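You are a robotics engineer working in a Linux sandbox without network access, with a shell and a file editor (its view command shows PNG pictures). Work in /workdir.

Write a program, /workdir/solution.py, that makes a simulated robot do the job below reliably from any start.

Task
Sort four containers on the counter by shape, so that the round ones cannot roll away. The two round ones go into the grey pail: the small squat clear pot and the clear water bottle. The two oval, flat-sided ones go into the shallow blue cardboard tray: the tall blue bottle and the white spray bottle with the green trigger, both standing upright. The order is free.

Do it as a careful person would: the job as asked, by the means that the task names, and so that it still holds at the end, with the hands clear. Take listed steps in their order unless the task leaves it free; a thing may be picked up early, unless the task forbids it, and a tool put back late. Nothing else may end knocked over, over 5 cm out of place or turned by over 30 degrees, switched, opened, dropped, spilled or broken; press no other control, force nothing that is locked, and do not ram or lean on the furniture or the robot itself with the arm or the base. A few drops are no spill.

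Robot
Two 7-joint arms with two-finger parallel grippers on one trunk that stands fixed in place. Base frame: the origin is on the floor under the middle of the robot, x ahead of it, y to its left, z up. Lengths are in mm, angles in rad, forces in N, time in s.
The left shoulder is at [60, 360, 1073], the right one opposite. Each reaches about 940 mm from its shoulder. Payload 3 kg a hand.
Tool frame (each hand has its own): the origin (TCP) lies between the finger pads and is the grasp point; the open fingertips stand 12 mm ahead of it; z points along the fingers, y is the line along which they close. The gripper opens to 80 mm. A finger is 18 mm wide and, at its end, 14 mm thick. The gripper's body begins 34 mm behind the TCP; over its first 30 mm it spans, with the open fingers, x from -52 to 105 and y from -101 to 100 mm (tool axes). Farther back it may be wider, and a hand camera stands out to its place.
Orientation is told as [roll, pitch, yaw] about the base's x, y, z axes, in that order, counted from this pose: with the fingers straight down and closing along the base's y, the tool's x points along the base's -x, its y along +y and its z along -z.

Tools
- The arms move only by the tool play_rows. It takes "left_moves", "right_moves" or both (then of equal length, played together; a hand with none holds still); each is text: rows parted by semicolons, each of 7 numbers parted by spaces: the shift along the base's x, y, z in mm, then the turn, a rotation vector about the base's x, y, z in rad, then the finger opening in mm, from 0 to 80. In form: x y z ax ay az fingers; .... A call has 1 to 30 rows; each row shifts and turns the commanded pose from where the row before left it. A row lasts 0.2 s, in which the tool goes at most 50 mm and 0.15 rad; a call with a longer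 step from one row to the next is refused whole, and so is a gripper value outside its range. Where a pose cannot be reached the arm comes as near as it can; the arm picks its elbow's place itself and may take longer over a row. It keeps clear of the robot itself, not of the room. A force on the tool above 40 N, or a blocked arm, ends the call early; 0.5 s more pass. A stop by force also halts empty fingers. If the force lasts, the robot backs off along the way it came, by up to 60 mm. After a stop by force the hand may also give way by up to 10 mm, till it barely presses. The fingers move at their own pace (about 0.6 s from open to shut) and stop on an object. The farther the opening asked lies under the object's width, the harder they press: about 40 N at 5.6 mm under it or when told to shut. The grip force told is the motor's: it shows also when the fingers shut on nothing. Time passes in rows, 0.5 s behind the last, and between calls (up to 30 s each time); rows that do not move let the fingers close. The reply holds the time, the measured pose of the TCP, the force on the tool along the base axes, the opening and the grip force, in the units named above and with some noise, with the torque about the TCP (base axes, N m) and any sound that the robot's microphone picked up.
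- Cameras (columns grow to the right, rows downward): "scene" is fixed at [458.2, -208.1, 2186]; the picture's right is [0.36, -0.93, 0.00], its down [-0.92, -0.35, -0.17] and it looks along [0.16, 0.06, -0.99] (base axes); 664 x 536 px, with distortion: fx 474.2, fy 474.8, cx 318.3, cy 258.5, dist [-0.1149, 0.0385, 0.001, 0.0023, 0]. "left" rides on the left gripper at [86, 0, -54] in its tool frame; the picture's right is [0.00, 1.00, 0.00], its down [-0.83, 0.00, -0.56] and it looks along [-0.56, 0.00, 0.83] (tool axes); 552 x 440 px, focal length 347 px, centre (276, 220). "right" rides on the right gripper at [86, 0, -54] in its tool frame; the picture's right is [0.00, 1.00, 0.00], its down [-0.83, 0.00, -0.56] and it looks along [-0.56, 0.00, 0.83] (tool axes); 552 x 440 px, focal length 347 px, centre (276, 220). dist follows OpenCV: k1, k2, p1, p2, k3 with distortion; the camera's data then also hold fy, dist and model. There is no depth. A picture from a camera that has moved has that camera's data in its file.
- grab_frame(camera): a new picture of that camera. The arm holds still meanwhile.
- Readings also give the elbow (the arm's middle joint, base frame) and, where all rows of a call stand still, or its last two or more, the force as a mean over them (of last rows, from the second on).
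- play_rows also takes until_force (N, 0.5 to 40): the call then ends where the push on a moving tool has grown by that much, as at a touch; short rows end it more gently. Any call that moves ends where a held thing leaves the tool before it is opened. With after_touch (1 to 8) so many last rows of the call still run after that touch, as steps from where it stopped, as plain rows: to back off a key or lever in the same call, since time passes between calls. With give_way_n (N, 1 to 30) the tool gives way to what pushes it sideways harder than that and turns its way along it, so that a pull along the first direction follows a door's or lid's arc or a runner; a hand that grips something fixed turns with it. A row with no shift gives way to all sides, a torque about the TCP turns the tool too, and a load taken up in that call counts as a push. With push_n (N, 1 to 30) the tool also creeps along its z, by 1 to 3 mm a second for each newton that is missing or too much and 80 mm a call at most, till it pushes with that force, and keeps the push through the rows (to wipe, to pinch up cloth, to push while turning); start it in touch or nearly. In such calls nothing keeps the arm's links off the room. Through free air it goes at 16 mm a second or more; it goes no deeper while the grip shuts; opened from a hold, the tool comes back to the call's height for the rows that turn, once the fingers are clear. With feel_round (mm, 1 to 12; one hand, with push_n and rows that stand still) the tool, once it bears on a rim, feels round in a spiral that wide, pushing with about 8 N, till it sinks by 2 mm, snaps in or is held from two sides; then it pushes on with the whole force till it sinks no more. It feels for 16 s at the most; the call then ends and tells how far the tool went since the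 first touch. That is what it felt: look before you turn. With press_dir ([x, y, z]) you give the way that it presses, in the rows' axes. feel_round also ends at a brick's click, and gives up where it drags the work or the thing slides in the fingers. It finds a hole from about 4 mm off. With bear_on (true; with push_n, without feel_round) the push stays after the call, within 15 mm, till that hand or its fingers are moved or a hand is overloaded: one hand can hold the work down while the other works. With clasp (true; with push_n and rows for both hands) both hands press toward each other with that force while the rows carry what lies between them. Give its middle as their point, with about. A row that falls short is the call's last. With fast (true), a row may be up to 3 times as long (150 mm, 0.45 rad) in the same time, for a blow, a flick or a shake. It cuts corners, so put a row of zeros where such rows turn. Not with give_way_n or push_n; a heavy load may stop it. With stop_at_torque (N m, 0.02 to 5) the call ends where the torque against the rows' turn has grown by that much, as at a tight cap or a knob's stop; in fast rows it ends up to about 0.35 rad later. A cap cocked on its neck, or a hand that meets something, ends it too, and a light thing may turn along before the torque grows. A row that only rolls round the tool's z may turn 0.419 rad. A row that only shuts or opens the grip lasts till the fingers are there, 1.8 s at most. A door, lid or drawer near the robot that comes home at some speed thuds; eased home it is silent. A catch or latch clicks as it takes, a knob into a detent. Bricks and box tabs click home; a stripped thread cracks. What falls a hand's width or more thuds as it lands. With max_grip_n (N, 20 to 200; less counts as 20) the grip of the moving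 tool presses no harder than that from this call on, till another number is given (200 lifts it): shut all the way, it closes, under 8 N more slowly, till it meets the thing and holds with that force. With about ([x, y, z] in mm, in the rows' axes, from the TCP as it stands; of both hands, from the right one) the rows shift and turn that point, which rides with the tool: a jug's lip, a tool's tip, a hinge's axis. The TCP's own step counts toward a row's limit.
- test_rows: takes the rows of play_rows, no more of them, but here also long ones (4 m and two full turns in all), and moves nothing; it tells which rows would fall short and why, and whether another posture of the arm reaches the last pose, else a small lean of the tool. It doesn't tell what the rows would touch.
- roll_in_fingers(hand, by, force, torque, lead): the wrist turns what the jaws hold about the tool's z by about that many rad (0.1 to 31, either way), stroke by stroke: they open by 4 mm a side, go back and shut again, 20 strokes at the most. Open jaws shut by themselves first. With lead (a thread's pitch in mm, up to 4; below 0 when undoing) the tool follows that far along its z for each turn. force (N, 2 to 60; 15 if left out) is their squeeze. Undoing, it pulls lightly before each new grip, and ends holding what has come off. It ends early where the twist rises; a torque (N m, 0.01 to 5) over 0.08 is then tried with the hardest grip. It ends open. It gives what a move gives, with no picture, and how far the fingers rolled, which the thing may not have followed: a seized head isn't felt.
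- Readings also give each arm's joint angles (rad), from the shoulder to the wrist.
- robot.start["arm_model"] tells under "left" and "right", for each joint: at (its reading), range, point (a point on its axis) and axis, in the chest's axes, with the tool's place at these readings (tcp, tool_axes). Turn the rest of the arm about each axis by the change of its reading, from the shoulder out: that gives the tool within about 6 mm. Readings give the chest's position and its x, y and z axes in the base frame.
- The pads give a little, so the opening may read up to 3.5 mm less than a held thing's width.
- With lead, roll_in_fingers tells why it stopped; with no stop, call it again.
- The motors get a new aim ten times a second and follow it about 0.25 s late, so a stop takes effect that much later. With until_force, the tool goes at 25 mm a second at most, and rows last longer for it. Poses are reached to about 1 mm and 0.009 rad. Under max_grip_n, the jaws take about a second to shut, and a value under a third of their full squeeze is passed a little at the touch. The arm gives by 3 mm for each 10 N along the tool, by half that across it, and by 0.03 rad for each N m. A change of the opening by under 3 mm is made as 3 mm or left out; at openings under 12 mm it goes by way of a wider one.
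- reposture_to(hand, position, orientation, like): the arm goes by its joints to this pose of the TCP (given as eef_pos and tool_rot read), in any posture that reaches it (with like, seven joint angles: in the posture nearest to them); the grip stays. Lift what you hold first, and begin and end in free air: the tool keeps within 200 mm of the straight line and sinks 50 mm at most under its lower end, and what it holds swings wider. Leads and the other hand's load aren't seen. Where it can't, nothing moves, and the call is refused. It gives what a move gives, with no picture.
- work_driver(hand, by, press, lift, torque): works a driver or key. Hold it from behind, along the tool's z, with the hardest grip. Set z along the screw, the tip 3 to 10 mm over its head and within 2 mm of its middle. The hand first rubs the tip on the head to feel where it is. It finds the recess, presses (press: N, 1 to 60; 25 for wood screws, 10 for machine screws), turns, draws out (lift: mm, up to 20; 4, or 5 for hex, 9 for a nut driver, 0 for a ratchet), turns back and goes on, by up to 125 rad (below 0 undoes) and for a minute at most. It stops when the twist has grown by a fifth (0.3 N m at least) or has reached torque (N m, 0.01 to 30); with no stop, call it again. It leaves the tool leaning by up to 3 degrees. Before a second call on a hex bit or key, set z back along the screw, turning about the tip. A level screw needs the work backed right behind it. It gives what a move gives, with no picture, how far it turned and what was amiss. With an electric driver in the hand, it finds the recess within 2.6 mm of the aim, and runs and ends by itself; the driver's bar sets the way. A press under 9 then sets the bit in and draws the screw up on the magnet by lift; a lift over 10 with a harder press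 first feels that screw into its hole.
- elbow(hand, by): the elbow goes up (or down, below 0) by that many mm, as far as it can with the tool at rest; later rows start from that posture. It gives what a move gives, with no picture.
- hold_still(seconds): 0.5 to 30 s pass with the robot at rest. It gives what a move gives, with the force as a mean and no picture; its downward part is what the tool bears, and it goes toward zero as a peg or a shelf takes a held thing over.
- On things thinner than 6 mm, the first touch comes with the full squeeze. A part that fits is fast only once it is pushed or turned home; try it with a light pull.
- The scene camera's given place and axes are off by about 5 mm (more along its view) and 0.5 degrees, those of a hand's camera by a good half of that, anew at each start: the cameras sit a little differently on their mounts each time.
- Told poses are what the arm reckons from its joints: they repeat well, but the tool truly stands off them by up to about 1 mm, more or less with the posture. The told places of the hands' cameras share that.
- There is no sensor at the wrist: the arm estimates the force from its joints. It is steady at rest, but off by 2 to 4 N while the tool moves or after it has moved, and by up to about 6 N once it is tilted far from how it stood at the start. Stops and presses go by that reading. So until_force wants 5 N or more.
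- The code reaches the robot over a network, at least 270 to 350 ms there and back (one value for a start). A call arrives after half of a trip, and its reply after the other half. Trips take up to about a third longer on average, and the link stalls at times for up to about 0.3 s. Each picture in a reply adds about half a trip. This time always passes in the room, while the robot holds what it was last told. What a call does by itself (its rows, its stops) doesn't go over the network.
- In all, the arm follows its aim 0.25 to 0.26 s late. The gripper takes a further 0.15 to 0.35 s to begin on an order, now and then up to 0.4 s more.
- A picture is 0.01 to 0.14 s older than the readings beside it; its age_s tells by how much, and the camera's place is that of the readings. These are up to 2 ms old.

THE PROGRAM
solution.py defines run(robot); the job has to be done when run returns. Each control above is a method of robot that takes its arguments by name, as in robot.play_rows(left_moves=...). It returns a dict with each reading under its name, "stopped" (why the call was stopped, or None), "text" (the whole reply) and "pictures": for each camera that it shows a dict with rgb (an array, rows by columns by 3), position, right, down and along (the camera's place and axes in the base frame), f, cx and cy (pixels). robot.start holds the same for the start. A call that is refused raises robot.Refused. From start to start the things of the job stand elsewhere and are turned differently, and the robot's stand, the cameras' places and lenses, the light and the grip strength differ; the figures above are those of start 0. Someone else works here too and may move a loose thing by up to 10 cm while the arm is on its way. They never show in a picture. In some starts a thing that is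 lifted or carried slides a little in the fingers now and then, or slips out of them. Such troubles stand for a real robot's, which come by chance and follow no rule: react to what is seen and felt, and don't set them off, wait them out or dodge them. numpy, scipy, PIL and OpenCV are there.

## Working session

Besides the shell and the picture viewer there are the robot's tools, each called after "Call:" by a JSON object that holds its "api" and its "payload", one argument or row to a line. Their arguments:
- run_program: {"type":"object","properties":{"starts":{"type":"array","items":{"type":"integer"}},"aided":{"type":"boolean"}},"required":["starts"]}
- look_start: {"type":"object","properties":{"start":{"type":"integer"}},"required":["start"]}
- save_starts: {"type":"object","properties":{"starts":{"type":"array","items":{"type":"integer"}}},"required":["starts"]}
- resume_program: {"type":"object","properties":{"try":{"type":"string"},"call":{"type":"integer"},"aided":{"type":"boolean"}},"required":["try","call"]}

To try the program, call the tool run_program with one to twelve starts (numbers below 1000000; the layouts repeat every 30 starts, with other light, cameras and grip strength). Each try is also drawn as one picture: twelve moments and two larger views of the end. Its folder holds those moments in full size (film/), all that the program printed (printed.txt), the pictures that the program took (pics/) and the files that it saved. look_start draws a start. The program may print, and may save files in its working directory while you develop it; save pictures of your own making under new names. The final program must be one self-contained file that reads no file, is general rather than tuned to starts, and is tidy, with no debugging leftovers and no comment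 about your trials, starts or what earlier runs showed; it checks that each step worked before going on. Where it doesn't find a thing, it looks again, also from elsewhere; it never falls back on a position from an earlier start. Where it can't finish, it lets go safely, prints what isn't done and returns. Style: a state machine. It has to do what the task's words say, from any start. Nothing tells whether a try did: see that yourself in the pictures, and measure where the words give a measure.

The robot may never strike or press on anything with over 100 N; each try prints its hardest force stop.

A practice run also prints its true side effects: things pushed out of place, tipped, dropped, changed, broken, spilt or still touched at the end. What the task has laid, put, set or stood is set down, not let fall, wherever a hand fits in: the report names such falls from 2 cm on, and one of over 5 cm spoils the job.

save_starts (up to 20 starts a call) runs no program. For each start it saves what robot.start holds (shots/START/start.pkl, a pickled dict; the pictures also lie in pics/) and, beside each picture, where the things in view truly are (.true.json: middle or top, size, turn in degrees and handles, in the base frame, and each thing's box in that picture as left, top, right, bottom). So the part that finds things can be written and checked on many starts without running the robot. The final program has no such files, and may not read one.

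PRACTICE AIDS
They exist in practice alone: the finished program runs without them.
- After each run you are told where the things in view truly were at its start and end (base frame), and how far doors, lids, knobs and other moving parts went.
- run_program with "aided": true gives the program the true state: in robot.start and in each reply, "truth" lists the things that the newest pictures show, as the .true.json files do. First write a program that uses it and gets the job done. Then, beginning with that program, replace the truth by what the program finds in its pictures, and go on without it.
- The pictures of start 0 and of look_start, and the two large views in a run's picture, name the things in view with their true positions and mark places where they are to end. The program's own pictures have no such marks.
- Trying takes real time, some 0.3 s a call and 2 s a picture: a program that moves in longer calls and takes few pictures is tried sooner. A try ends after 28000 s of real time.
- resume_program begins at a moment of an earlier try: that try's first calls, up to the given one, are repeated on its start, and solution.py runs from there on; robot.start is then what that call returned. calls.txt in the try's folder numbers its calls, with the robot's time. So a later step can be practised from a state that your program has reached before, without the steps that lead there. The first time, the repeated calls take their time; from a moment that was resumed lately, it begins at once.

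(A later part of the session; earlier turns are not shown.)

```bash
cd /workdir; cat src/20_vision.py src/25_scene.py
```

```text
# ---------------------------------------------------------------- seeing

# The colours that are told apart, and how much their edges count.
COLOURS = {'blue': 1.5, 'green': 4.0, 'brown': 1.0, 'dark': 1.0, 'white': 0.6, 'pale': 1.5}
SPECKLE = 18.0


def ramp(value, low, high):
    return np.clip((value - low) / (high - low), 0, 1)


def envelopes(light, width):
    """The picture without its bright spots, and without its dark spots, of up to this width."""
    spot = cv2.getStructuringElement(cv2.MORPH_ELLIPSE, (2 * int(width / 2) + 1,) * 2)
    return cv2.morphologyEx(light, cv2.MORPH_OPEN, spot), cv2.morphologyEx(light, cv2.MORPH_CLOSE, spot)


class View:
    """A picture from a hand's camera, with how much each pixel looks like each colour."""

    def __init__(self, picture):
        self.position = np.array(picture['position'], float)
        self.axes = np.array([picture[axis] for axis in ('right', 'down', 'along')], float)
        self.focal, self.centre = picture['f'], np.array([picture['cx'], picture['cy']])
        self.size = np.array(picture['rgb'].shape[1::-1])
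        pixels = np.moveaxis(np.mgrid[:self.size[1]:4, :self.size[0]:4][::-1], 0, -1) + 1.5
        self.rays = unit(np.dstack([pixels - self.centre, np.full(pixels.shape[:2], self.focal)])) @ self.axes
        self.free = np.ones(self.size[::-1], bool)

        # The counter sets the level of brightness and the size of the speckles that have to be ignored.
        logs = np.log(cv2.GaussianBlur(picture['rgb'].astype(np.float32), (0, 0), 0.7) + 8)
        ranges = (self.position[2] - COUNTER) / np.maximum(-self.rays[..., 2], 0.2)
        spots = self.position + self.rays * ranges[..., None]
        counter = (spots[..., 0] > 480) & (spots[..., 0] < 950) & (np.abs(spots[..., 1]) < 450)
        counter &= np.ptp(logs[::4, ::4], axis=2) < 0.25
        if counter.sum() < 300:
            counter[:] = True
        red, green, blue = np.moveaxis(logs - np.median(logs[::4, ::4][counter], axis=0), 2, 0)
        light, grey = (red + green + blue) / 3, ramp(np.ptp(logs, axis=2), 0.4, 0.25)
        speckle = np.clip(self.focal * SPECKLE / np.median(ranges[counter]), 6, 40)
        darkest, brightest = envelopes(light, speckle)
        smooth = ramp(brightest - darkest, 0.4, 0.05)
        cool = ramp(cv2.GaussianBlur(blue - red, (0, 0), 1.2), -0.02, 0.05)
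        finely_darkest, finely_brightest = envelopes(light, speckle / 2)
        self.colours = np.stack([
            1.4 * ramp(blue - np.maximum(red, green), 0.16, 0.38),
            1.4 * ramp(green - red, 0.22, 0.55) * ramp(blue - green, 0.25, 0.13),
            1.4 * ramp(red - blue, 0.18, 0.4) * ramp(red - blue, 1.05, 0.75),
            3.4 * grey * ramp(brightest - 0.35 * smooth, 0.3, -0.9),
            5.0 * grey * ramp(finely_darkest + 0.2 * ramp(finely_brightest - finely_darkest, 0.25, 0.03), -0.6, 0.8),
            1.5 * grey * cool * ramp(darkest + 0.4 * smooth, -0.1, 0.5)])

    def hide(self, middles, radii):
        """Leave out the pixels that these spheres cover."""
        offsets = middles - self.position
        tangents = (offsets ** 2).sum(axis=1) - radii ** 2
        covered = (self.rays @ offsets[tangents > 0].T > np.sqrt(tangents[tangents > 0])).any(axis=-1)
        self.free = cv2.resize(covered.astype(np.uint8), self.size, interpolation=cv2.INTER_NEAREST) == 0

    def read(self, points, colours):
        """How much the picture shows these colours at these points; NaN where it does not show the points."""
        local = (points - self.position) @ self.axes.T
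        flat = local[..., :2] * (self.focal / np.maximum(local[..., 2:], 1)) + self.centre
        inside = np.clip(flat, 0, self.size - 1)
        column, row = np.moveaxis(np.rint(inside).astype(int), -1, 0)
        shown = (flat == inside).all(axis=-1) & (local[..., 2] > 10) & self.free[row, column]
        return np.where(shown, self.colours[colours, row, column], np.nan)


class Cone:
    """The rays from a camera that meet a convex body."""

    def __init__(self, corners, camera):
        self.camera, self.offset = camera, corners.mean(axis=0) - camera
        rays = corners - camera
        along = unit(unit(rays).mean(axis=0))
        side = unit(np.cross(along, (0.13, 0.31, 0.05)))
        flat = rays @ np.c_[side, np.cross(along, side)] / np.maximum(rays @ along, 1)[:, None]
        rim = rays[cv2.convexHull(flat.astype(np.float32), returnPoints=False)[:, 0]]
        self.rim = np.vstack([rim, rim[:1]])
        self.normals = unit(np.cross(self.rim[1:], rim))

    def covers(self, points):
        return ((points - self.camera) @ self.normals.T < 0).all(axis=1)

    def outline(self, spacing):
        """Evenly spaced points along the body's outline, and the outward direction at each."""
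        lengths = np.linalg.norm(np.cross(self.rim[1:], unit(self.rim[:-1])), axis=1)
        run = np.r_[0, np.cumsum(lengths)]
        marks = np.arange(spacing / 2, run[-1], spacing)
        edge = np.searchsorted(run, marks) - 1
        share = ((marks - run[edge]) / lengths[edge])[:, None]
        return self.camera + self.rim[edge] * (1 - share) + self.rim[edge + 1] * share, self.normals[edge]


@functools.lru_cache(maxsize=64)
def cones(thing, view):
    return [Cone(thing.to_base(loops.reshape(-1, 3)), view.position) for _, loops in thing.shape.parts]


class Outline:
    """The edges that a thing would show in a view, each with the colour on its inner side."""

    def __init__(self, thing, view, spacing, others=()):
        self.thing, self.view = thing, view
        parts = list(zip((colour for colour, _ in thing.shape.parts), cones(thing, view)))
        pieces = [(*cone.outline(spacing), index) for index, (colour, cone) in enumerate(parts) if colour in COLOURS]
        points, normals = (np.vstack([piece[i] for piece in pieces]) for i in (0, 1))
        owners = np.concatenate([np.full(len(piece[0]), piece[2]) for piece in pieces])
        names = np.array([colour for colour, _ in parts])[owners]
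        ranges = np.array([np.linalg.norm(cone.offset) for _, cone in parts])
        hidden = np.zeros(len(points), bool)
        for index, (colour, cone) in enumerate(parts):
            in_front = (ranges[index] < ranges[owners]) & (colour != 'clear')
            hidden |= cone.covers(points + normals / 2) & ((names == colour) | in_front)
        for other in others:
            hidden |= self.behind(other, points)
        self.points, self.normals = points[~hidden], normals[~hidden]
        self.colours = np.array([list(COLOURS).index(name) for name in names[~hidden]], int)
        self.weights = spacing * np.array(list(COLOURS.values()))[self.colours]
        self.sizes = self.weights * view.focal / np.linalg.norm(self.points - view.position, axis=1)

    def behind(self, other, points):
        camera = self.view.position
        covered = np.any([cone.covers(points) for cone in cones(other, self.view)], axis=0)
        if other.name not in CONTAINER and is_inside(self.thing, other):
            return covered & ~Cone(other.to_base(other.shape.parts[-1][1][1]), camera).covers(points)
        return covered & (np.hypot(*(points - camera).T[:2]) > np.hypot(*(other.foot - camera)[:2]))

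    def edges(self, shifts, margin):
        """How well each edge shows (shift, edge) with the thing shifted; from -1 to 1, or NaN."""
        inner, outer = (self.view.read(self.points + side * self.normals + shifts[:, None], self.colours)
                        for side in (-0.8 * margin, 1.2 * margin))
        return np.clip(inner - outer, -1, 1)

    def profiles(self, offsets, widths):
        """How well each edge shows (offset, edge) at evenly spaced offsets outward; from -1 to 1, or NaN."""
        step = offsets[1] - offsets[0]
        counts = [round(width / step) for width in widths]
        pad = max(counts)
        stations = offsets[0] + step * (np.arange(len(offsets) + 2 * pad - 1) - pad + 0.5)
        values = self.view.read(self.points + stations[:, None, None] * self.normals, self.colours)
        middle, steps = pad + np.arange(len(offsets)), []
        for count in counts:
            means = np.lib.stride_tricks.sliding_window_view(values, count, axis=0).mean(axis=-1)
            steps.append(np.clip(means[middle - count] - means[middle], -1, 1))
        return np.mean(steps, axis=0)


# ---------------------------------------------------------------- fitting

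@dataclass(frozen=True)
class Fit:
    """A thing fitted to views: how much of its outline they show (in pixels) and the share that matches."""
    thing: Thing
    shown: float
    match: float
    score: float


def refine(thing, views, others, reach):
    """Move a thing till its outline lies best on the edges in the views.

    The reach is given along x, y and z, and for the turn about the vertical as the way of the thing's ends.
    """
    start, reach, lever = thing, np.array(reach, float), thing.shape.radius
    for spans in (reach, np.minimum(reach, 6), np.minimum(reach, 2.5)):
        moves = combinations(*(np.unique(np.linspace(-span, span, 1 + 2 * int(max(span / 3, 5)))) for span in spans))
        span = spans.max()
        offsets = np.arange(-60, 61) * span / 40
        gain, total = np.zeros(len(moves)), 1.0
        for view in views:
            outline = Outline(thing, view, 4.0, others)
            profiles = outline.profiles(offsets, np.clip(span / np.array([4, 2]), (1.2, 3), (4, 8)))
            use = np.isfinite(profiles[60])
            turning = np.cross(outline.points - thing.foot, outline.normals)[:, 2] / lever
            index = np.rint(moves @ np.c_[outline.normals, turning][use].T * 40 / span).astype(int)
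            profiles = np.maximum(np.nan_to_num(profiles[:, use], nan=0.3), -0.2)
            gain += np.take_along_axis(profiles, np.clip(index + 60, 0, 120), axis=0) @ outline.sizes[use]
            total += outline.sizes[use].sum()
        away = (moves + np.r_[thing.foot - start.foot, lever * (thing.yaw - start.yaw)]) / (reach + 1)
        best = moves[np.argmax(gain / total - 0.02 * (away ** 2).sum(axis=1))]
        thing = replace(thing, foot=thing.foot + best[:3], yaw=thing.yaw + best[3] / lever)
    return rated(thing, views, others)


def rated(thing, views, others):
    shown = matched = score = 0.0
    for view in views:
        outline = Outline(thing, view, 4.0, others)
        edges = outline.profiles(np.arange(-2.0, 2.1), (4.0,)).max(axis=0)
        use = np.isfinite(edges)
        edges = np.maximum(edges[use], 0)
        shown, matched = shown + outline.sizes[use].sum(), matched + outline.sizes[use] @ edges
        score += outline.weights[use] @ (edges - 0.35)
    return Fit(thing, shown, matched / max(shown, 1), score)


class Camera:
    """A hand's camera. It sits a little off its told place, which the open finger pads in its pictures reveal."""

    def __init__(self):
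        self.errors = []

    def view(self, picture, tcp, axes, opening, spheres):
        view = View(picture)
        if opening > OPEN - 1:
            pads = refine(Thing(PADS, tcp, 0.0, axes), [view], (), (10, 10, 10, 0))
            if pads.match > 0.6:
                self.errors.append((tcp - pads.thing.foot) @ axes)
        if self.errors:
            view.position += axes @ np.median(self.errors, axis=0)
        view.hide(*spheres)
        return view
# ---------------------------------------------------------------- the scene

@dataclass(frozen=True)
class Search:
    """How a thing is searched for: how coarsely, in which turns, and what score proves it."""
    grain: float
    yaws: tuple
    proof: float


SEARCHES = {TRAY: Search(20, tuple(np.arange(16) * np.pi / 16), 300), PAIL: Search(14, (0.0,), 200),
            BLUE: Search(11, tuple(np.arange(3) * np.pi / 3), 400),
            SPRAY: Search(7, tuple(np.arange(8) * np.pi / 4), 300),
            WATER: Search(6, (0.0,), 110), POT: Search(7, (0.0,), 180)}
TILE = 120.0
TILES = combinations((480, 720, 960), np.arange(-620, 341, 2 * TILE), (COUNTER,))
ON_EDGE = turn('y', np.radians(79))


def proposals(template, views, feet):
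    """The scores of a thing's rough outline at a square grid of feet, and the thing there, for the peaks."""
    grain, scores = SEARCHES[template.name].grain, np.zeros(len(feet))
    for view in views:
        outline = Outline(template, view, 2.0 * grain)
        edges = outline.edges(feet - template.foot, grain)
        scores += np.nan_to_num(np.maximum(edges, -0.2) - 0.25) @ outline.weights
    peaks = ndimage.maximum_filter(scores.reshape(round(len(feet) ** 0.5), -1), 5).ravel() == scores
    return [(scores[index], replace(template, foot=feet[index])) for index in np.flatnonzero(peaks & (scores > 0))]


class Scene:
    """What is known about the things on the counter."""

    def __init__(self):
        self.things = {}

    def others(self, name):
        return [thing for other, thing in self.things.items() if other != name]

    def is_in(self, thing, container):
        return container in self.things and is_inside(thing, self.things[container])

    def is_sorted(self, name):
        thing = self.things.get(name)
        return (thing is not None and self.is_in(thing, CONTAINER[name])
                and (thing.upright or CONTAINER[name] == PAIL))

    def ground(self, name, feet):
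        """These feet at the height of the counter or of the tray's floor."""
        heights = np.full(len(feet), COUNTER)
        if name in CONTAINER and TRAY in self.things:
            heights += TRAY_FLOOR * (np.abs(self.things[TRAY].to_own(feet)[:, :2]) < TRAY_SIZE[:2] / 2).all(axis=1)
        return np.c_[feet[:, :2], heights]

    def resting(self, thing):
        """A thing once it has been let go."""
        if self.is_in(thing, PAIL):
            return thing if thing.name == WATER else replace(thing, foot=np.r_[thing.foot[:2], COUNTER + PAIL_FLOOR])
        return replace(thing, foot=self.ground(thing.name, thing.foot[None])[0])

    def place(self, thing):
        """Note where a thing is; the pot goes along with the pail."""
        if thing.name == PAIL and self.is_sorted(POT):
            pot = self.things[POT]
            self.things[POT] = replace(pot, foot=pot.foot + thing.foot - self.things[PAIL].foot)
        self.things[thing.name] = thing

    def best_fit(self, found, views, count):
        """Refine the best few proposals and keep the best fit among them."""
        fits = []
        for _, thing in sorted(found, key=lambda proposal: -proposal[0])[:count]:
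            reach = 1.5 * SEARCHES[thing.name].grain + 3
            fits.append(refine(thing, views, self.others(thing.name), (reach, reach, 0, 2 * reach * thing.directed)))
        return max(fits, key=lambda fit: fit.score * (fit.match > 0.45), default=Fit(None, 0, 0, 0))

    def search(self, name, views, tiles):
        """The best fit of a standing thing within these tiles."""
        steps = np.linspace(-TILE, TILE, 1 + 2 * int(TILE / SEARCHES[name].grain / 1.5))
        grid = combinations(steps, steps, (0,))
        found = [proposal for tile in self.ground(name, tiles) for yaw in SEARCHES[name].yaws
                 for proposal in proposals(Thing(name, tile, yaw), views, self.ground(name, tile + grid))]
        return self.best_fit(found, views, 4 if len(tiles) == 1 else 10)

    def follow(self, name, views, reach=12.0, slack=0.0):
        """Look for a known thing at its place and round it; tells whether it was seen.

        A change of less than the slack is left out, since views from afar do not measure it.
        """
        known, search = self.things[name], SEARCHES[name]
        rise = 20.0 if name == WATER and self.is_in(known, PAIL) else 0.0
        here = refine(known, views, self.others(name), (reach, reach, rise, reach * known.directed))
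        if here.match < 0.8 or here.shown < 150 or name == TRAY:
            near = self.search(name, views, known.foot[None])
            if near.match > 0.6 and near.score > max(search.proof / 2, 1.25 * here.score):
                here = near
        if here.match < 0.45 or here.shown < 60:
            return False
        if np.abs(here.thing.to_base(known.shape.coarse) - known.to_base(known.shape.coarse)).max() > slack:
            self.place(here.thing)
        return True

    def take_stock(self, views):
        """Confirm every thing or find it anew. Returns the names of those that were not seen."""
        missing = set()
        for name, search in SEARCHES.items():
            if name in self.things and (name == POT and self.is_sorted(POT) or self.follow(name, views, slack=12.0)):
                continue
            fit = self.search(name, views, TILES)
            if fit.match > 0.45 and fit.score > search.proof:
                self.place(fit.thing)
            else:
                missing.add(name)
        return missing

    def find_pot_in_pail(self, view):
        """Look for the pot on the pail's floor, flat or on edge; tells whether it was seen."""
        steps = np.arange(-48, 49, 8)
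        feet = self.things[PAIL].foot + combinations(steps, steps, (PAIL_FLOOR,))
        found = proposals(Thing(POT, feet.mean(axis=0)), [view], feet)
        for yaw in np.arange(12) * np.pi / 6:
            found += proposals(Thing(POT, feet.mean(axis=0) + 27 * UP, yaw, ON_EDGE), [view], feet + 27 * UP)
        fit = self.best_fit(found, [view], 8)
        seen = fit.match > 0.6 and fit.shown > 120 and self.is_in(fit.thing, PAIL)
        if seen:
            self.place(fit.thing)
        return seen

    def measure_slide(self, view, expected):
        """How far below its expected place a held thing hangs."""
        fit = refine(expected, [view], (), (4, 4, 36, 0))
        return expected.foot[2] - fit.thing.foot[2] if fit.match > 0.45 else 0.0
```

```bash
cd /workdir; cat src/30_arm.py src/40_plan.py
```

```text
# ---------------------------------------------------------------- arms

def hand_spheres(opening):
    """Spheres (x, y, z, radius) in the tool frame that cover the hand and its camera."""
    spheres = [(x, y, -45, 11) for x in (-11, 11) for y in np.linspace(-90, 90, 13)]
    spheres += [(0, y, -62, 25) for y in np.linspace(-78, 78, 5)]
    spheres += [(0, y, -85, 31) for y in np.linspace(-72, 72, 5)]
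    spheres += [(-42, 0, -66, 24), (89, 0, -68, 23), (55, 0, -88, 10),
                (0, 0, -135, 48), (0, 0, -180, 48), (0, 0, -225, 50)]
    for side in (-1, 1):
        spheres += [(0, side * (opening / 2 + out), z, radius)
                    for out, z, radius in ((8, 2, 9), (12, -14, 11), (17, -27, 12))]
        spheres.append((0, side * 65, -135, 33))
    return np.array(spheres, float)


# (back along the forearm, inward along the wrist's axis, radius)
FOREARM_SPHERES = np.array([(0, -5, 53), (0, 40, 53), (0, 80, 53), (85, 85, 42), (165, 65, 48),
                            (240, 0, 60), (310, 0, 60), (384, 0, 65)], float)


class Arm:
    """Kinematics of one arm, for many postures at once."""

    def __init__(self, side, start):
        model = start['arm_model'][side]
        chest, frame = np.array(start['chest position']), np.array(start['chest axes'])
        self.side, self.sign = side, 1 if side == 'left' else -1
        self.zero = np.array(model['at'])
        self.low, self.high = np.array(model['range']).T
        self.points = np.array(model['point']) @ frame + chest
        self.axes = unit(np.array(model['axis']) @ frame)
        self.tcp = np.array(model['tcp']) @ frame + chest
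        self.tool = (np.array(model['tool_axes']) @ frame).T
        self.cross = np.cross(np.eye(3), self.axes[:, None])
        self.shoulder = self.points[0]
        self.home = np.array([430.0, self.sign * 400.0, 1380.0, -0.7 if side == 'left' else 0.2, 0.15])

    def forward(self, joints):
        """The TCP, the tool's axes, and each joint's point and axis."""
        rotation, shift = np.broadcast_to(np.eye(3), (len(joints), 3, 3)), 0.0
        points, axes = [], []
        for point, axis, cross, angle in zip(self.points, self.axes, self.cross, (joints - self.zero).T):
            points.append(rotation @ point + shift)
            axes.append(rotation @ axis)
            angle = angle[:, None, None]
            rotation = rotation @ (np.eye(3) + np.sin(angle) * cross + (1 - np.cos(angle)) * (cross @ cross))
            shift = points[-1] - rotation @ point
        return rotation @ self.tcp + shift, rotation @ self.tool, np.stack(points, 1), np.stack(axes, 1)

    def follow(self, joints, paths):
        """Follow paths (path, step, pose) with the least joint motion.

        Returns the joints at every step and each path's room to the limits of reach, in rad.
        """
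        joints = np.broadcast_to(joints, (len(paths), 7))
        lever, course, worst = 200.0, [], 0.0
        for poses in np.swapaxes(paths, 0, 1):
            aim = tool_axes(poses)
            for _ in range(3):
                tcp, tool, points, axes = self.forward(joints)
                twist = np.cross(tool, aim, axis=1).sum(axis=2) / 2
                error = np.c_[poses[:, :3] - tcp, lever * twist]
                jacobian = np.concatenate([np.cross(axes, tcp[:, None] - points), lever * axes], axis=2)
                normal = np.swapaxes(jacobian, 1, 2) @ jacobian + 25.0 * np.eye(6)
                step = (jacobian @ np.linalg.solve(normal, error[..., None]))[..., 0]
                joints = joints + np.clip(step, -0.4, 0.4)
            worst = np.maximum(worst, np.linalg.norm(error, axis=1))
            course.append(joints)
        course = np.stack(course, 1)
        low = np.maximum(self.low, [-9, -9, -9, 0.47, -9, -0.3, -9])
        high = np.minimum(self.high, [9, 9, 9, 2.9, 9, 2.9, 9])
        room = np.minimum(course - low, high - course).min(axis=(1, 2))
        return course, np.where(worst < 2.0, room, -1.0)

    def spheres(self, joints, opening):
        """Middles (posture, sphere, xyz) and radii of spheres that cover hand and forearm."""
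        tcp, tool, points, axes = self.forward(joints)
        hand = hand_spheres(opening)
        wrist, back, across = points[:, 5], axes[:, 4], -self.sign * axes[:, 5]
        back = back * np.sign(((points[:, 3] - wrist) * back).sum(axis=1, keepdims=True))
        forearm = wrist[:, None] + FOREARM_SPHERES[:, :2] @ np.stack([back, across], 1)
        middles = np.concatenate([hand[:, :3] @ np.swapaxes(tool, 1, 2) + tcp[:, None], forearm], axis=1)
        return middles, np.r_[hand[:, 3], FOREARM_SPHERES[:, 2]]

    def heading(self, point):
        """Direction from the shoulder to a point."""
        return np.arctan2(point[..., 1] - self.shoulder[1], point[..., 0] - self.shoulder[0])

    def drawn_in(self, poses):
        """The poses, moved level toward the shoulder as far as it takes to reach them with ease."""
        poses = np.array(poses, float)
        fingers = tool_axes(poses)[..., 2]
        for _ in range(4):
            flange = poses[..., :3] - 207 * fingers - self.shoulder
            aside = unit(flange - fingers * (flange * fingers).sum(axis=-1, keepdims=True))
            excess = np.linalg.norm(flange - 88 * aside, axis=-1, keepdims=True) - 700
            poses[..., :2] -= np.maximum(excess, 0) * unit(flange[..., :2])
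        return poses

    def backing_off(self, grasps):
        """The two poses by which the hand leaves a grasp: just clear of it, and hovering."""
        back = unit(UP * 0.6 - tool_axes(grasps)[..., 2])
        return shifted(grasps, 35 * back), self.drawn_in(shifted(grasps, 95 * back))

    def yaws(self, point, step):
        """The tool yaws that the last joint allows above a point."""
        return self.heading(point) - self.sign * np.arange(-1.95, 3.5, step)


# ---------------------------------------------------------------- planning

AMPLE_GAP, LEAST_GAP = 45.0, 5.0
AMPLE_JOINT_ROOM, LEAST_JOINT_ROOM = 0.45, 0.06
PITCHES = np.radians([0, 8, -8, 16, -16, 25, -25, 35, -35, 45, -45, 55, -55, 65, -65])
LIFT, CARRY_HEIGHT, OVER_RIM = 15.0, 40.0, 30.0
POT_OFFSET, BOTTLE_OFFSET = 29.0, 36.0
CLEARING = 'clearing'


@dataclass(frozen=True)
class Grip:
    """How a thing is gripped: at which heights, how wide it is there, how hard, and how far to let go."""
    heights: tuple
    width: float
    force: float
    release: float = OPEN


GRIPS = {POT: Grip((17, 22), 64, 20, 73), WATER: Grip((203, 209), 31.5, 40),
         BLUE: Grip((241, 250), 49, 60), SPRAY: Grip((245, 251, 258), 24, 60)}


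def sampled(waypoints, step=30.0, turn_step=0.2):
    """Evenly spaced poses along straight legs; waypoints is (path, waypoint, pose)."""
    legs = []
    for begin, end in itertools.pairwise(np.swapaxes(waypoints, 0, 1)):
        change = end - begin
        steps = max(np.linalg.norm(change[:, :3], axis=1).max() / step,
                    np.linalg.norm(change[:, 3:], axis=1).max() / turn_step)
        legs.append(np.linspace(begin, end, int(steps) + 2, axis=1)[:, 1:])
    return np.concatenate(legs, axis=1)


def chained(*poses):
    """Waypoints (path, waypoint, pose) from single poses and arrays of poses."""
    return np.stack(np.broadcast_arrays(*map(np.atleast_2d, poses)), axis=1)


class Obstacles:
    def __init__(self, things):
        surfaces = [thing.to_base(thing.shape.surface) for thing in things]
        self.tree = cKDTree(np.vstack(surfaces + [np.zeros((1, 3))]))

    def gap(self, middles, radii):
        """Each path's least gap to the things, for spheres given as (path, step, sphere, xyz)."""
        radii = np.broadcast_to(radii, middles.shape[2])
        gaps = np.full(len(middles), AMPLE_GAP)
        for radius in np.unique(radii):
            distance = self.tree.query(middles[:, :, radii == radius],
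                                       distance_upper_bound=radius + AMPLE_GAP)[0]
            gaps = np.minimum(gaps, distance.min(axis=(1, 2)) - radius)
        return gaps


def gap_cost(gap, least=LEAST_GAP):
    return np.where(gap < least, np.inf, 150 * (1 - gap / AMPLE_GAP) ** 2)


@dataclass(frozen=True)
class Hold:
    """A thing as it was when the tool at this pose gripped it."""
    thing: Thing
    pose: np.ndarray

    def in_tool(self, points):
        return (self.thing.to_base(points) - self.pose[:3]) @ tool_axes(self.pose)

    def at(self, pose):
        """The thing when the tool is at another pose."""
        axes = tool_axes(pose) @ tool_axes(self.pose).T @ self.thing.axes
        yaw = self.thing.yaw + pose[3] - self.pose[3]
        return Thing(self.thing.name, carried(self.in_tool([(0, 0, 0)]), pose)[0], yaw, turn('z', -yaw) @ axes)

    def poses_for(self, feet, yaws):
        """The tool poses with these yaws that bring the thing's foot to these places."""
        poses = np.c_[np.zeros((len(yaws), 3)), yaws, np.full(len(yaws), self.pose[4])]
        return shifted(poses, feet - carried(self.in_tool([(0, 0, 0)]), poses)[:, 0])


@dataclass(frozen=True)
class Option:
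    """A checked move: its waypoints, what it costs and the posture in which it ends."""
    cost: float
    waypoints: np.ndarray
    joints: np.ndarray

    @property
    def end(self):
        return self.waypoints[-1]


@dataclass(frozen=True)
class Pick:
    cost: float
    route: Option
    approach: Option


def by_cost(options):
    return sorted(options, key=lambda option: option.cost)


class Planner:
    """Plans one arm's moves among the things that stand on the counter."""

    def __init__(self, arm, things, clearings=None):
        self.arm, self.things, self.clearings = arm, things, clearings
        self.known_obstacles = {}

    def obstacles(self, without=None, only=None):
        names = tuple(name for name in self.things if name != without and only in (None, name))
        if names not in self.known_obstacles:
            self.known_obstacles[names] = Obstacles([self.things[name] for name in names])
        return self.known_obstacles[names]

    def assess(self, joints, waypoints, costs, target=None, opening=OPEN, step=30.0):
        """The feasible ones among paths, as options. The hand may pass close to the target."""
        course, room = self.arm.follow(joints, sampled(waypoints, step))
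        keep = np.flatnonzero((room > LEAST_JOINT_ROOM) & np.isfinite(costs))
        if not len(keep):
            return []
        middles, radii = self.arm.spheres(course[keep].reshape(-1, 7), opening)
        middles = middles.reshape(len(keep), -1, len(radii), 3)
        costs = costs[keep] + 120 * (1 - np.minimum(room[keep] / AMPLE_JOINT_ROOM, 1)) ** 2
        costs += gap_cost(self.obstacles(without=target).gap(middles, radii))
        costs[(middles[..., 2] - radii).min(axis=(1, 2)) < COUNTER + 2] = np.inf
        if target in self.things:
            gap = self.obstacles(only=target).gap(middles, radii)
            costs += np.where(gap < 2.5, np.inf, 10 * np.maximum(6 - gap, 0))
        return by_cost(Option(cost, waypoints[index], course[index, -1])
                       for index, cost in zip(keep, costs) if np.isfinite(cost))

    def assess_afar(self, joints, pose, waypoints, costs, **how):
        """As assess, for short paths that begin away from the present pose."""
        course, _ = self.arm.follow(joints, sampled(chained(pose, waypoints[:, 0]), 80.0, 0.4))
        options = self.assess(course[:, -1], np.hstack([waypoints[:, :1], waypoints]), costs, **how)
        return [replace(option, waypoints=option.waypoints[1:]) for option in options]

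    def route(self, joints, begin, end, hold=None):
        """The cheapest free path between two poses, or None. A load stays low and over the counter."""
        if hold is None:
            heights = np.array([0, 1130, 1200, 1270, 1340])
            places = np.array([end[:2], (begin[:2] + end[:2]) / 2])
        else:
            heights = COUNTER + begin[2] - hold.at(begin).foot[2] + CARRY_HEIGHT + np.array([0, 55, 150, 260])
            feet = np.array([thing.foot[:2] for thing in self.things.values()] + [begin[:2], end[:2]])
            low = np.maximum(feet.min(axis=0), np.minimum(begin[:2], end[:2]) - (300, 100))
            high = np.minimum(feet.max(axis=0), np.maximum(begin[:2], end[:2]) + (100, 100))
            places = np.vstack([end[:2], combinations(*map(np.arange, low, high + 1, (40, 50)))])
        choice = combinations(range(len(places)), heights, (0, 1))
        places, heights, via_risen = places[choice[:, 0].astype(int)], choice[:, 1], choice[:, 2]
        before, after = (np.linalg.norm(places - pose[:2], axis=1) + 1 for pose in (begin, end))
        via = begin + (end - begin) * (before / (before + after))[:, None]
        via[:, :2], via[:, 2] = places, np.maximum(heights, min(begin[2], end[2]))
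        first = shifted(np.broadcast_to(begin, via.shape), np.outer(np.maximum(via[:, 2] - begin[2], 0), UP))
        second = shifted(via, np.outer(via_risen * np.maximum(end[2] - via[:, 2], 0), UP))
        waypoints = chained(begin, *map(self.arm.drawn_in, (first, via, second)), end)
        lengths = np.linalg.norm(np.diff(waypoints[..., :3], axis=1), axis=2)
        costs = 0.25 * lengths.sum(axis=1)
        if hold is not None:
            middle_heights = (waypoints[:, 1:, 2] + waypoints[:, :-1, 2]) / 2 - heights.min()
            costs += 0.15 * (lengths * np.clip(middle_heights / 50, 0, 2)).sum(axis=1)

        best = []
        target, opening = (None, OPEN) if hold is None else (hold.thing.name, 50.0)
        order = np.argsort(costs)
        for batch in np.array_split(order, len(order) // 40 + 1):
            if best and best[0].cost < costs[batch[0]] + 15:
                break
            if hold is not None:
                load = carried(hold.in_tool(hold.thing.shape.coarse), sampled(waypoints[batch]))
                costs[batch] += gap_cost(self.obstacles(without=target).gap(load, 5.0))
                batch = batch[costs[batch] < (best[0].cost if best else np.inf)]
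            if len(batch):
                best = by_cost(best + self.without(target).assess(joints, waypoints[batch], costs[batch],
                                                                  opening=opening))
        return best[0] if best else None

    def without(self, name):
        others = {key: thing for key, thing in self.things.items() if key != name}
        planner = Planner(self.arm, others, self.clearings)
        planner.known_obstacles = self.known_obstacles
        return planner

    def grasps(self, thing):
        """Poses that take a thing by its top, and their costs."""
        yaws, along = self.arm.yaws(thing.foot, np.radians(15)), (0,)
        if thing.name == SPRAY:
            skews = combinations(np.pi * np.arange(-2, 3), np.radians([0, 12, -12, 24, -24, 35, -35]))
            options = wrapped(thing.yaw) + skews.sum(axis=1)
            yaws, along = options[np.abs(options - yaws.mean()) < np.ptp(yaws) / 2], (0, 12, 24)
        x, z, yaw, pitch = combinations(along, GRIPS[thing.name].heights, yaws, PITCHES).T
        skew = wrapped(yaw - thing.yaw, np.pi) * (thing.name == SPRAY)
        aside = yaw - self.arm.heading(thing.foot)
        costs = (2.5 * x + 2 * (z - z.min()) + 90 * np.abs(skew) + 6 * np.abs(aside)
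                 + 25 * np.abs(pitch) * (1 + np.abs(np.sin(aside)))
                 + 200 * np.maximum(-np.sin(pitch) * np.cos(aside), 0))
        return np.c_[thing.to_base(np.c_[x, 0 * x, z]), yaw, pitch], costs

    def approaches(self, joints, pose, name):
        """Options from a hover pose in to a grasp of the thing."""
        grasps, costs = self.grasps(self.things[name])
        waypoints = chained(*self.arm.backing_off(grasps)[::-1], grasps)
        return self.assess_afar(joints, pose, waypoints, costs, target=name, step=15.0)

    def tray_spots(self, name):
        """Places along the tray's middle: first the far end, then well apart from what stands there."""
        tray = self.things[TRAY]
        spots = tray.to_base(combinations(np.arange(-120, 121, 20), (0,), (TRAY_FLOOR,)))
        for other, thing in self.things.items():
            if other != name and other in CONTAINER and is_inside(thing, tray):
                apart = np.linalg.norm(spots - thing.foot, axis=1)
                return spots, np.where(apart < 130, np.inf, np.maximum(190 - apart, 0))
        farness = np.linalg.norm(spots - self.arm.shoulder, axis=1)
        return spots, 0.6 * np.abs(farness - farness.max() + 25)

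    def pail_spots(self):
        """Places for the water bottle: along the wall across from the pot, or else on top of the pot."""
        pail, pot = self.things[PAIL], self.things.get(POT)
        floor = pail.foot + PAIL_FLOOR * UP
        if pot is None or not is_inside(pot, pail):
            return floor[None], np.zeros(1)
        spots = floor + ring(0, BOTTLE_OFFSET, count=36)
        outline = pot.to_base(pot.shape.surface)[:, :2]
        overlap = 32 - np.linalg.norm(spots[:, None, :2] - outline, axis=2).min(axis=1)
        if pot.upright and overlap.min() > 5:
            return pot.to_base([(0, 0, pot.shape.height)]), np.zeros(1)
        return spots[[overlap.argmin()]], np.zeros(1)

    def placements(self, hold, goal):
        """Feet, tool yaws and costs for letting the held thing go, and the height of the goal's rim."""
        name = hold.thing.name
        if goal == CLEARING:
            spots = self.clearings
            costs, rim = 0.3 * np.linalg.norm(spots[:, :2] - self.things[CONTAINER[name]].foot[:2], axis=1), 10
        elif goal == TRAY:
            (spots, costs), rim = self.tray_spots(name), TRAY_SIZE[2]
        elif name == WATER:
            (spots, costs), rim = self.pail_spots(), PAIL_HEIGHT
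        else:
            # The hand does not fit into the pail: the pot goes as deep as the hand allows, to one side.
            yaws = self.arm.yaws(self.things[PAIL].foot, np.radians(15))
            yaw, offset, depth = combinations(yaws, (POT_OFFSET, -POT_OFFSET, 0), np.arange(51, -12, -3)).T
            feet = np.c_[offset * np.cos(yaw), offset * np.sin(yaw), PAIL_HEIGHT - depth]
            return self.things[PAIL].foot + feet, yaw, 2 * (51 - depth) + 40 * (offset == 0), PAIL_HEIGHT
        index, yaw = combinations(range(len(spots)), self.arm.yaws(spots.mean(axis=0), np.radians(15))).T
        return spots[index.astype(int)], yaw, costs[index.astype(int)], rim

    def descents(self, joints, pose, hold, goal):
        """Options from above the goal down to where the held thing is let go."""
        name = hold.thing.name
        if goal == CLEARING and not len(self.clearings):
            return []
        feet, yaws, costs, rim = self.placements(hold, goal)
        places = hold.poses_for(feet, yaws)
        above = shifted(places, np.outer(COUNTER + rim + OVER_RIM - feet[:, 2], UP))
        return self.without(name).assess_afar(
            joints, pose, chained(above, places), costs + 15 * np.abs(yaws - pose[3]), step=15.0,
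            target=PAIL if name == POT else None, opening=GRIPS[name].release)

    def delivery(self, joints, pose, hold, goal):
        """The route and the descent that bring a held thing to its goal, or None."""
        for descent in self.descents(joints, pose, hold, goal)[:4]:
            route = self.route(joints, pose, descent.waypoints[0], hold)
            if route:
                return route, descent
        return None

    def pick(self, joints, pose, name, goal):
        """The cheapest way to fetch a thing such that it can be brought to its goal, or None."""
        candidates, pitches = [], set()
        for approach in self.approaches(joints, pose, name):
            grasp = approach.end
            if grasp[4] in pitches or (candidates and approach.cost > min(c[0] for c in candidates) + 20):
                continue
            pitches.add(grasp[4])
            hold = hold_after(self.things[name], grasp)
            descents = self.descents(approach.joints, grasp, hold, goal)
            if descents:
                candidates.append((approach.cost + descents[0].cost, approach, hold))
        for cost, approach, hold in sorted(candidates, key=lambda candidate: candidate[0]):
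            route = self.route(joints, pose, approach.waypoints[0])
            if route and self.delivery(approach.joints, shifted(approach.end, LIFT * UP), hold, goal):
                return Pick(cost, route, approach)
        return None


def hold_after(thing, grasp):
    """The hold once the jaws have shut, which turns the spray bottle's flat head into line."""
    if thing.name == SPRAY:
        skew = wrapped(grasp[3] - thing.yaw, np.pi)
        thing = replace(thing, yaw=thing.yaw + skew, foot=grasp[:3] + turn('z', skew) @ (thing.foot - grasp[:3]))
    return Hold(thing, grasp)
```

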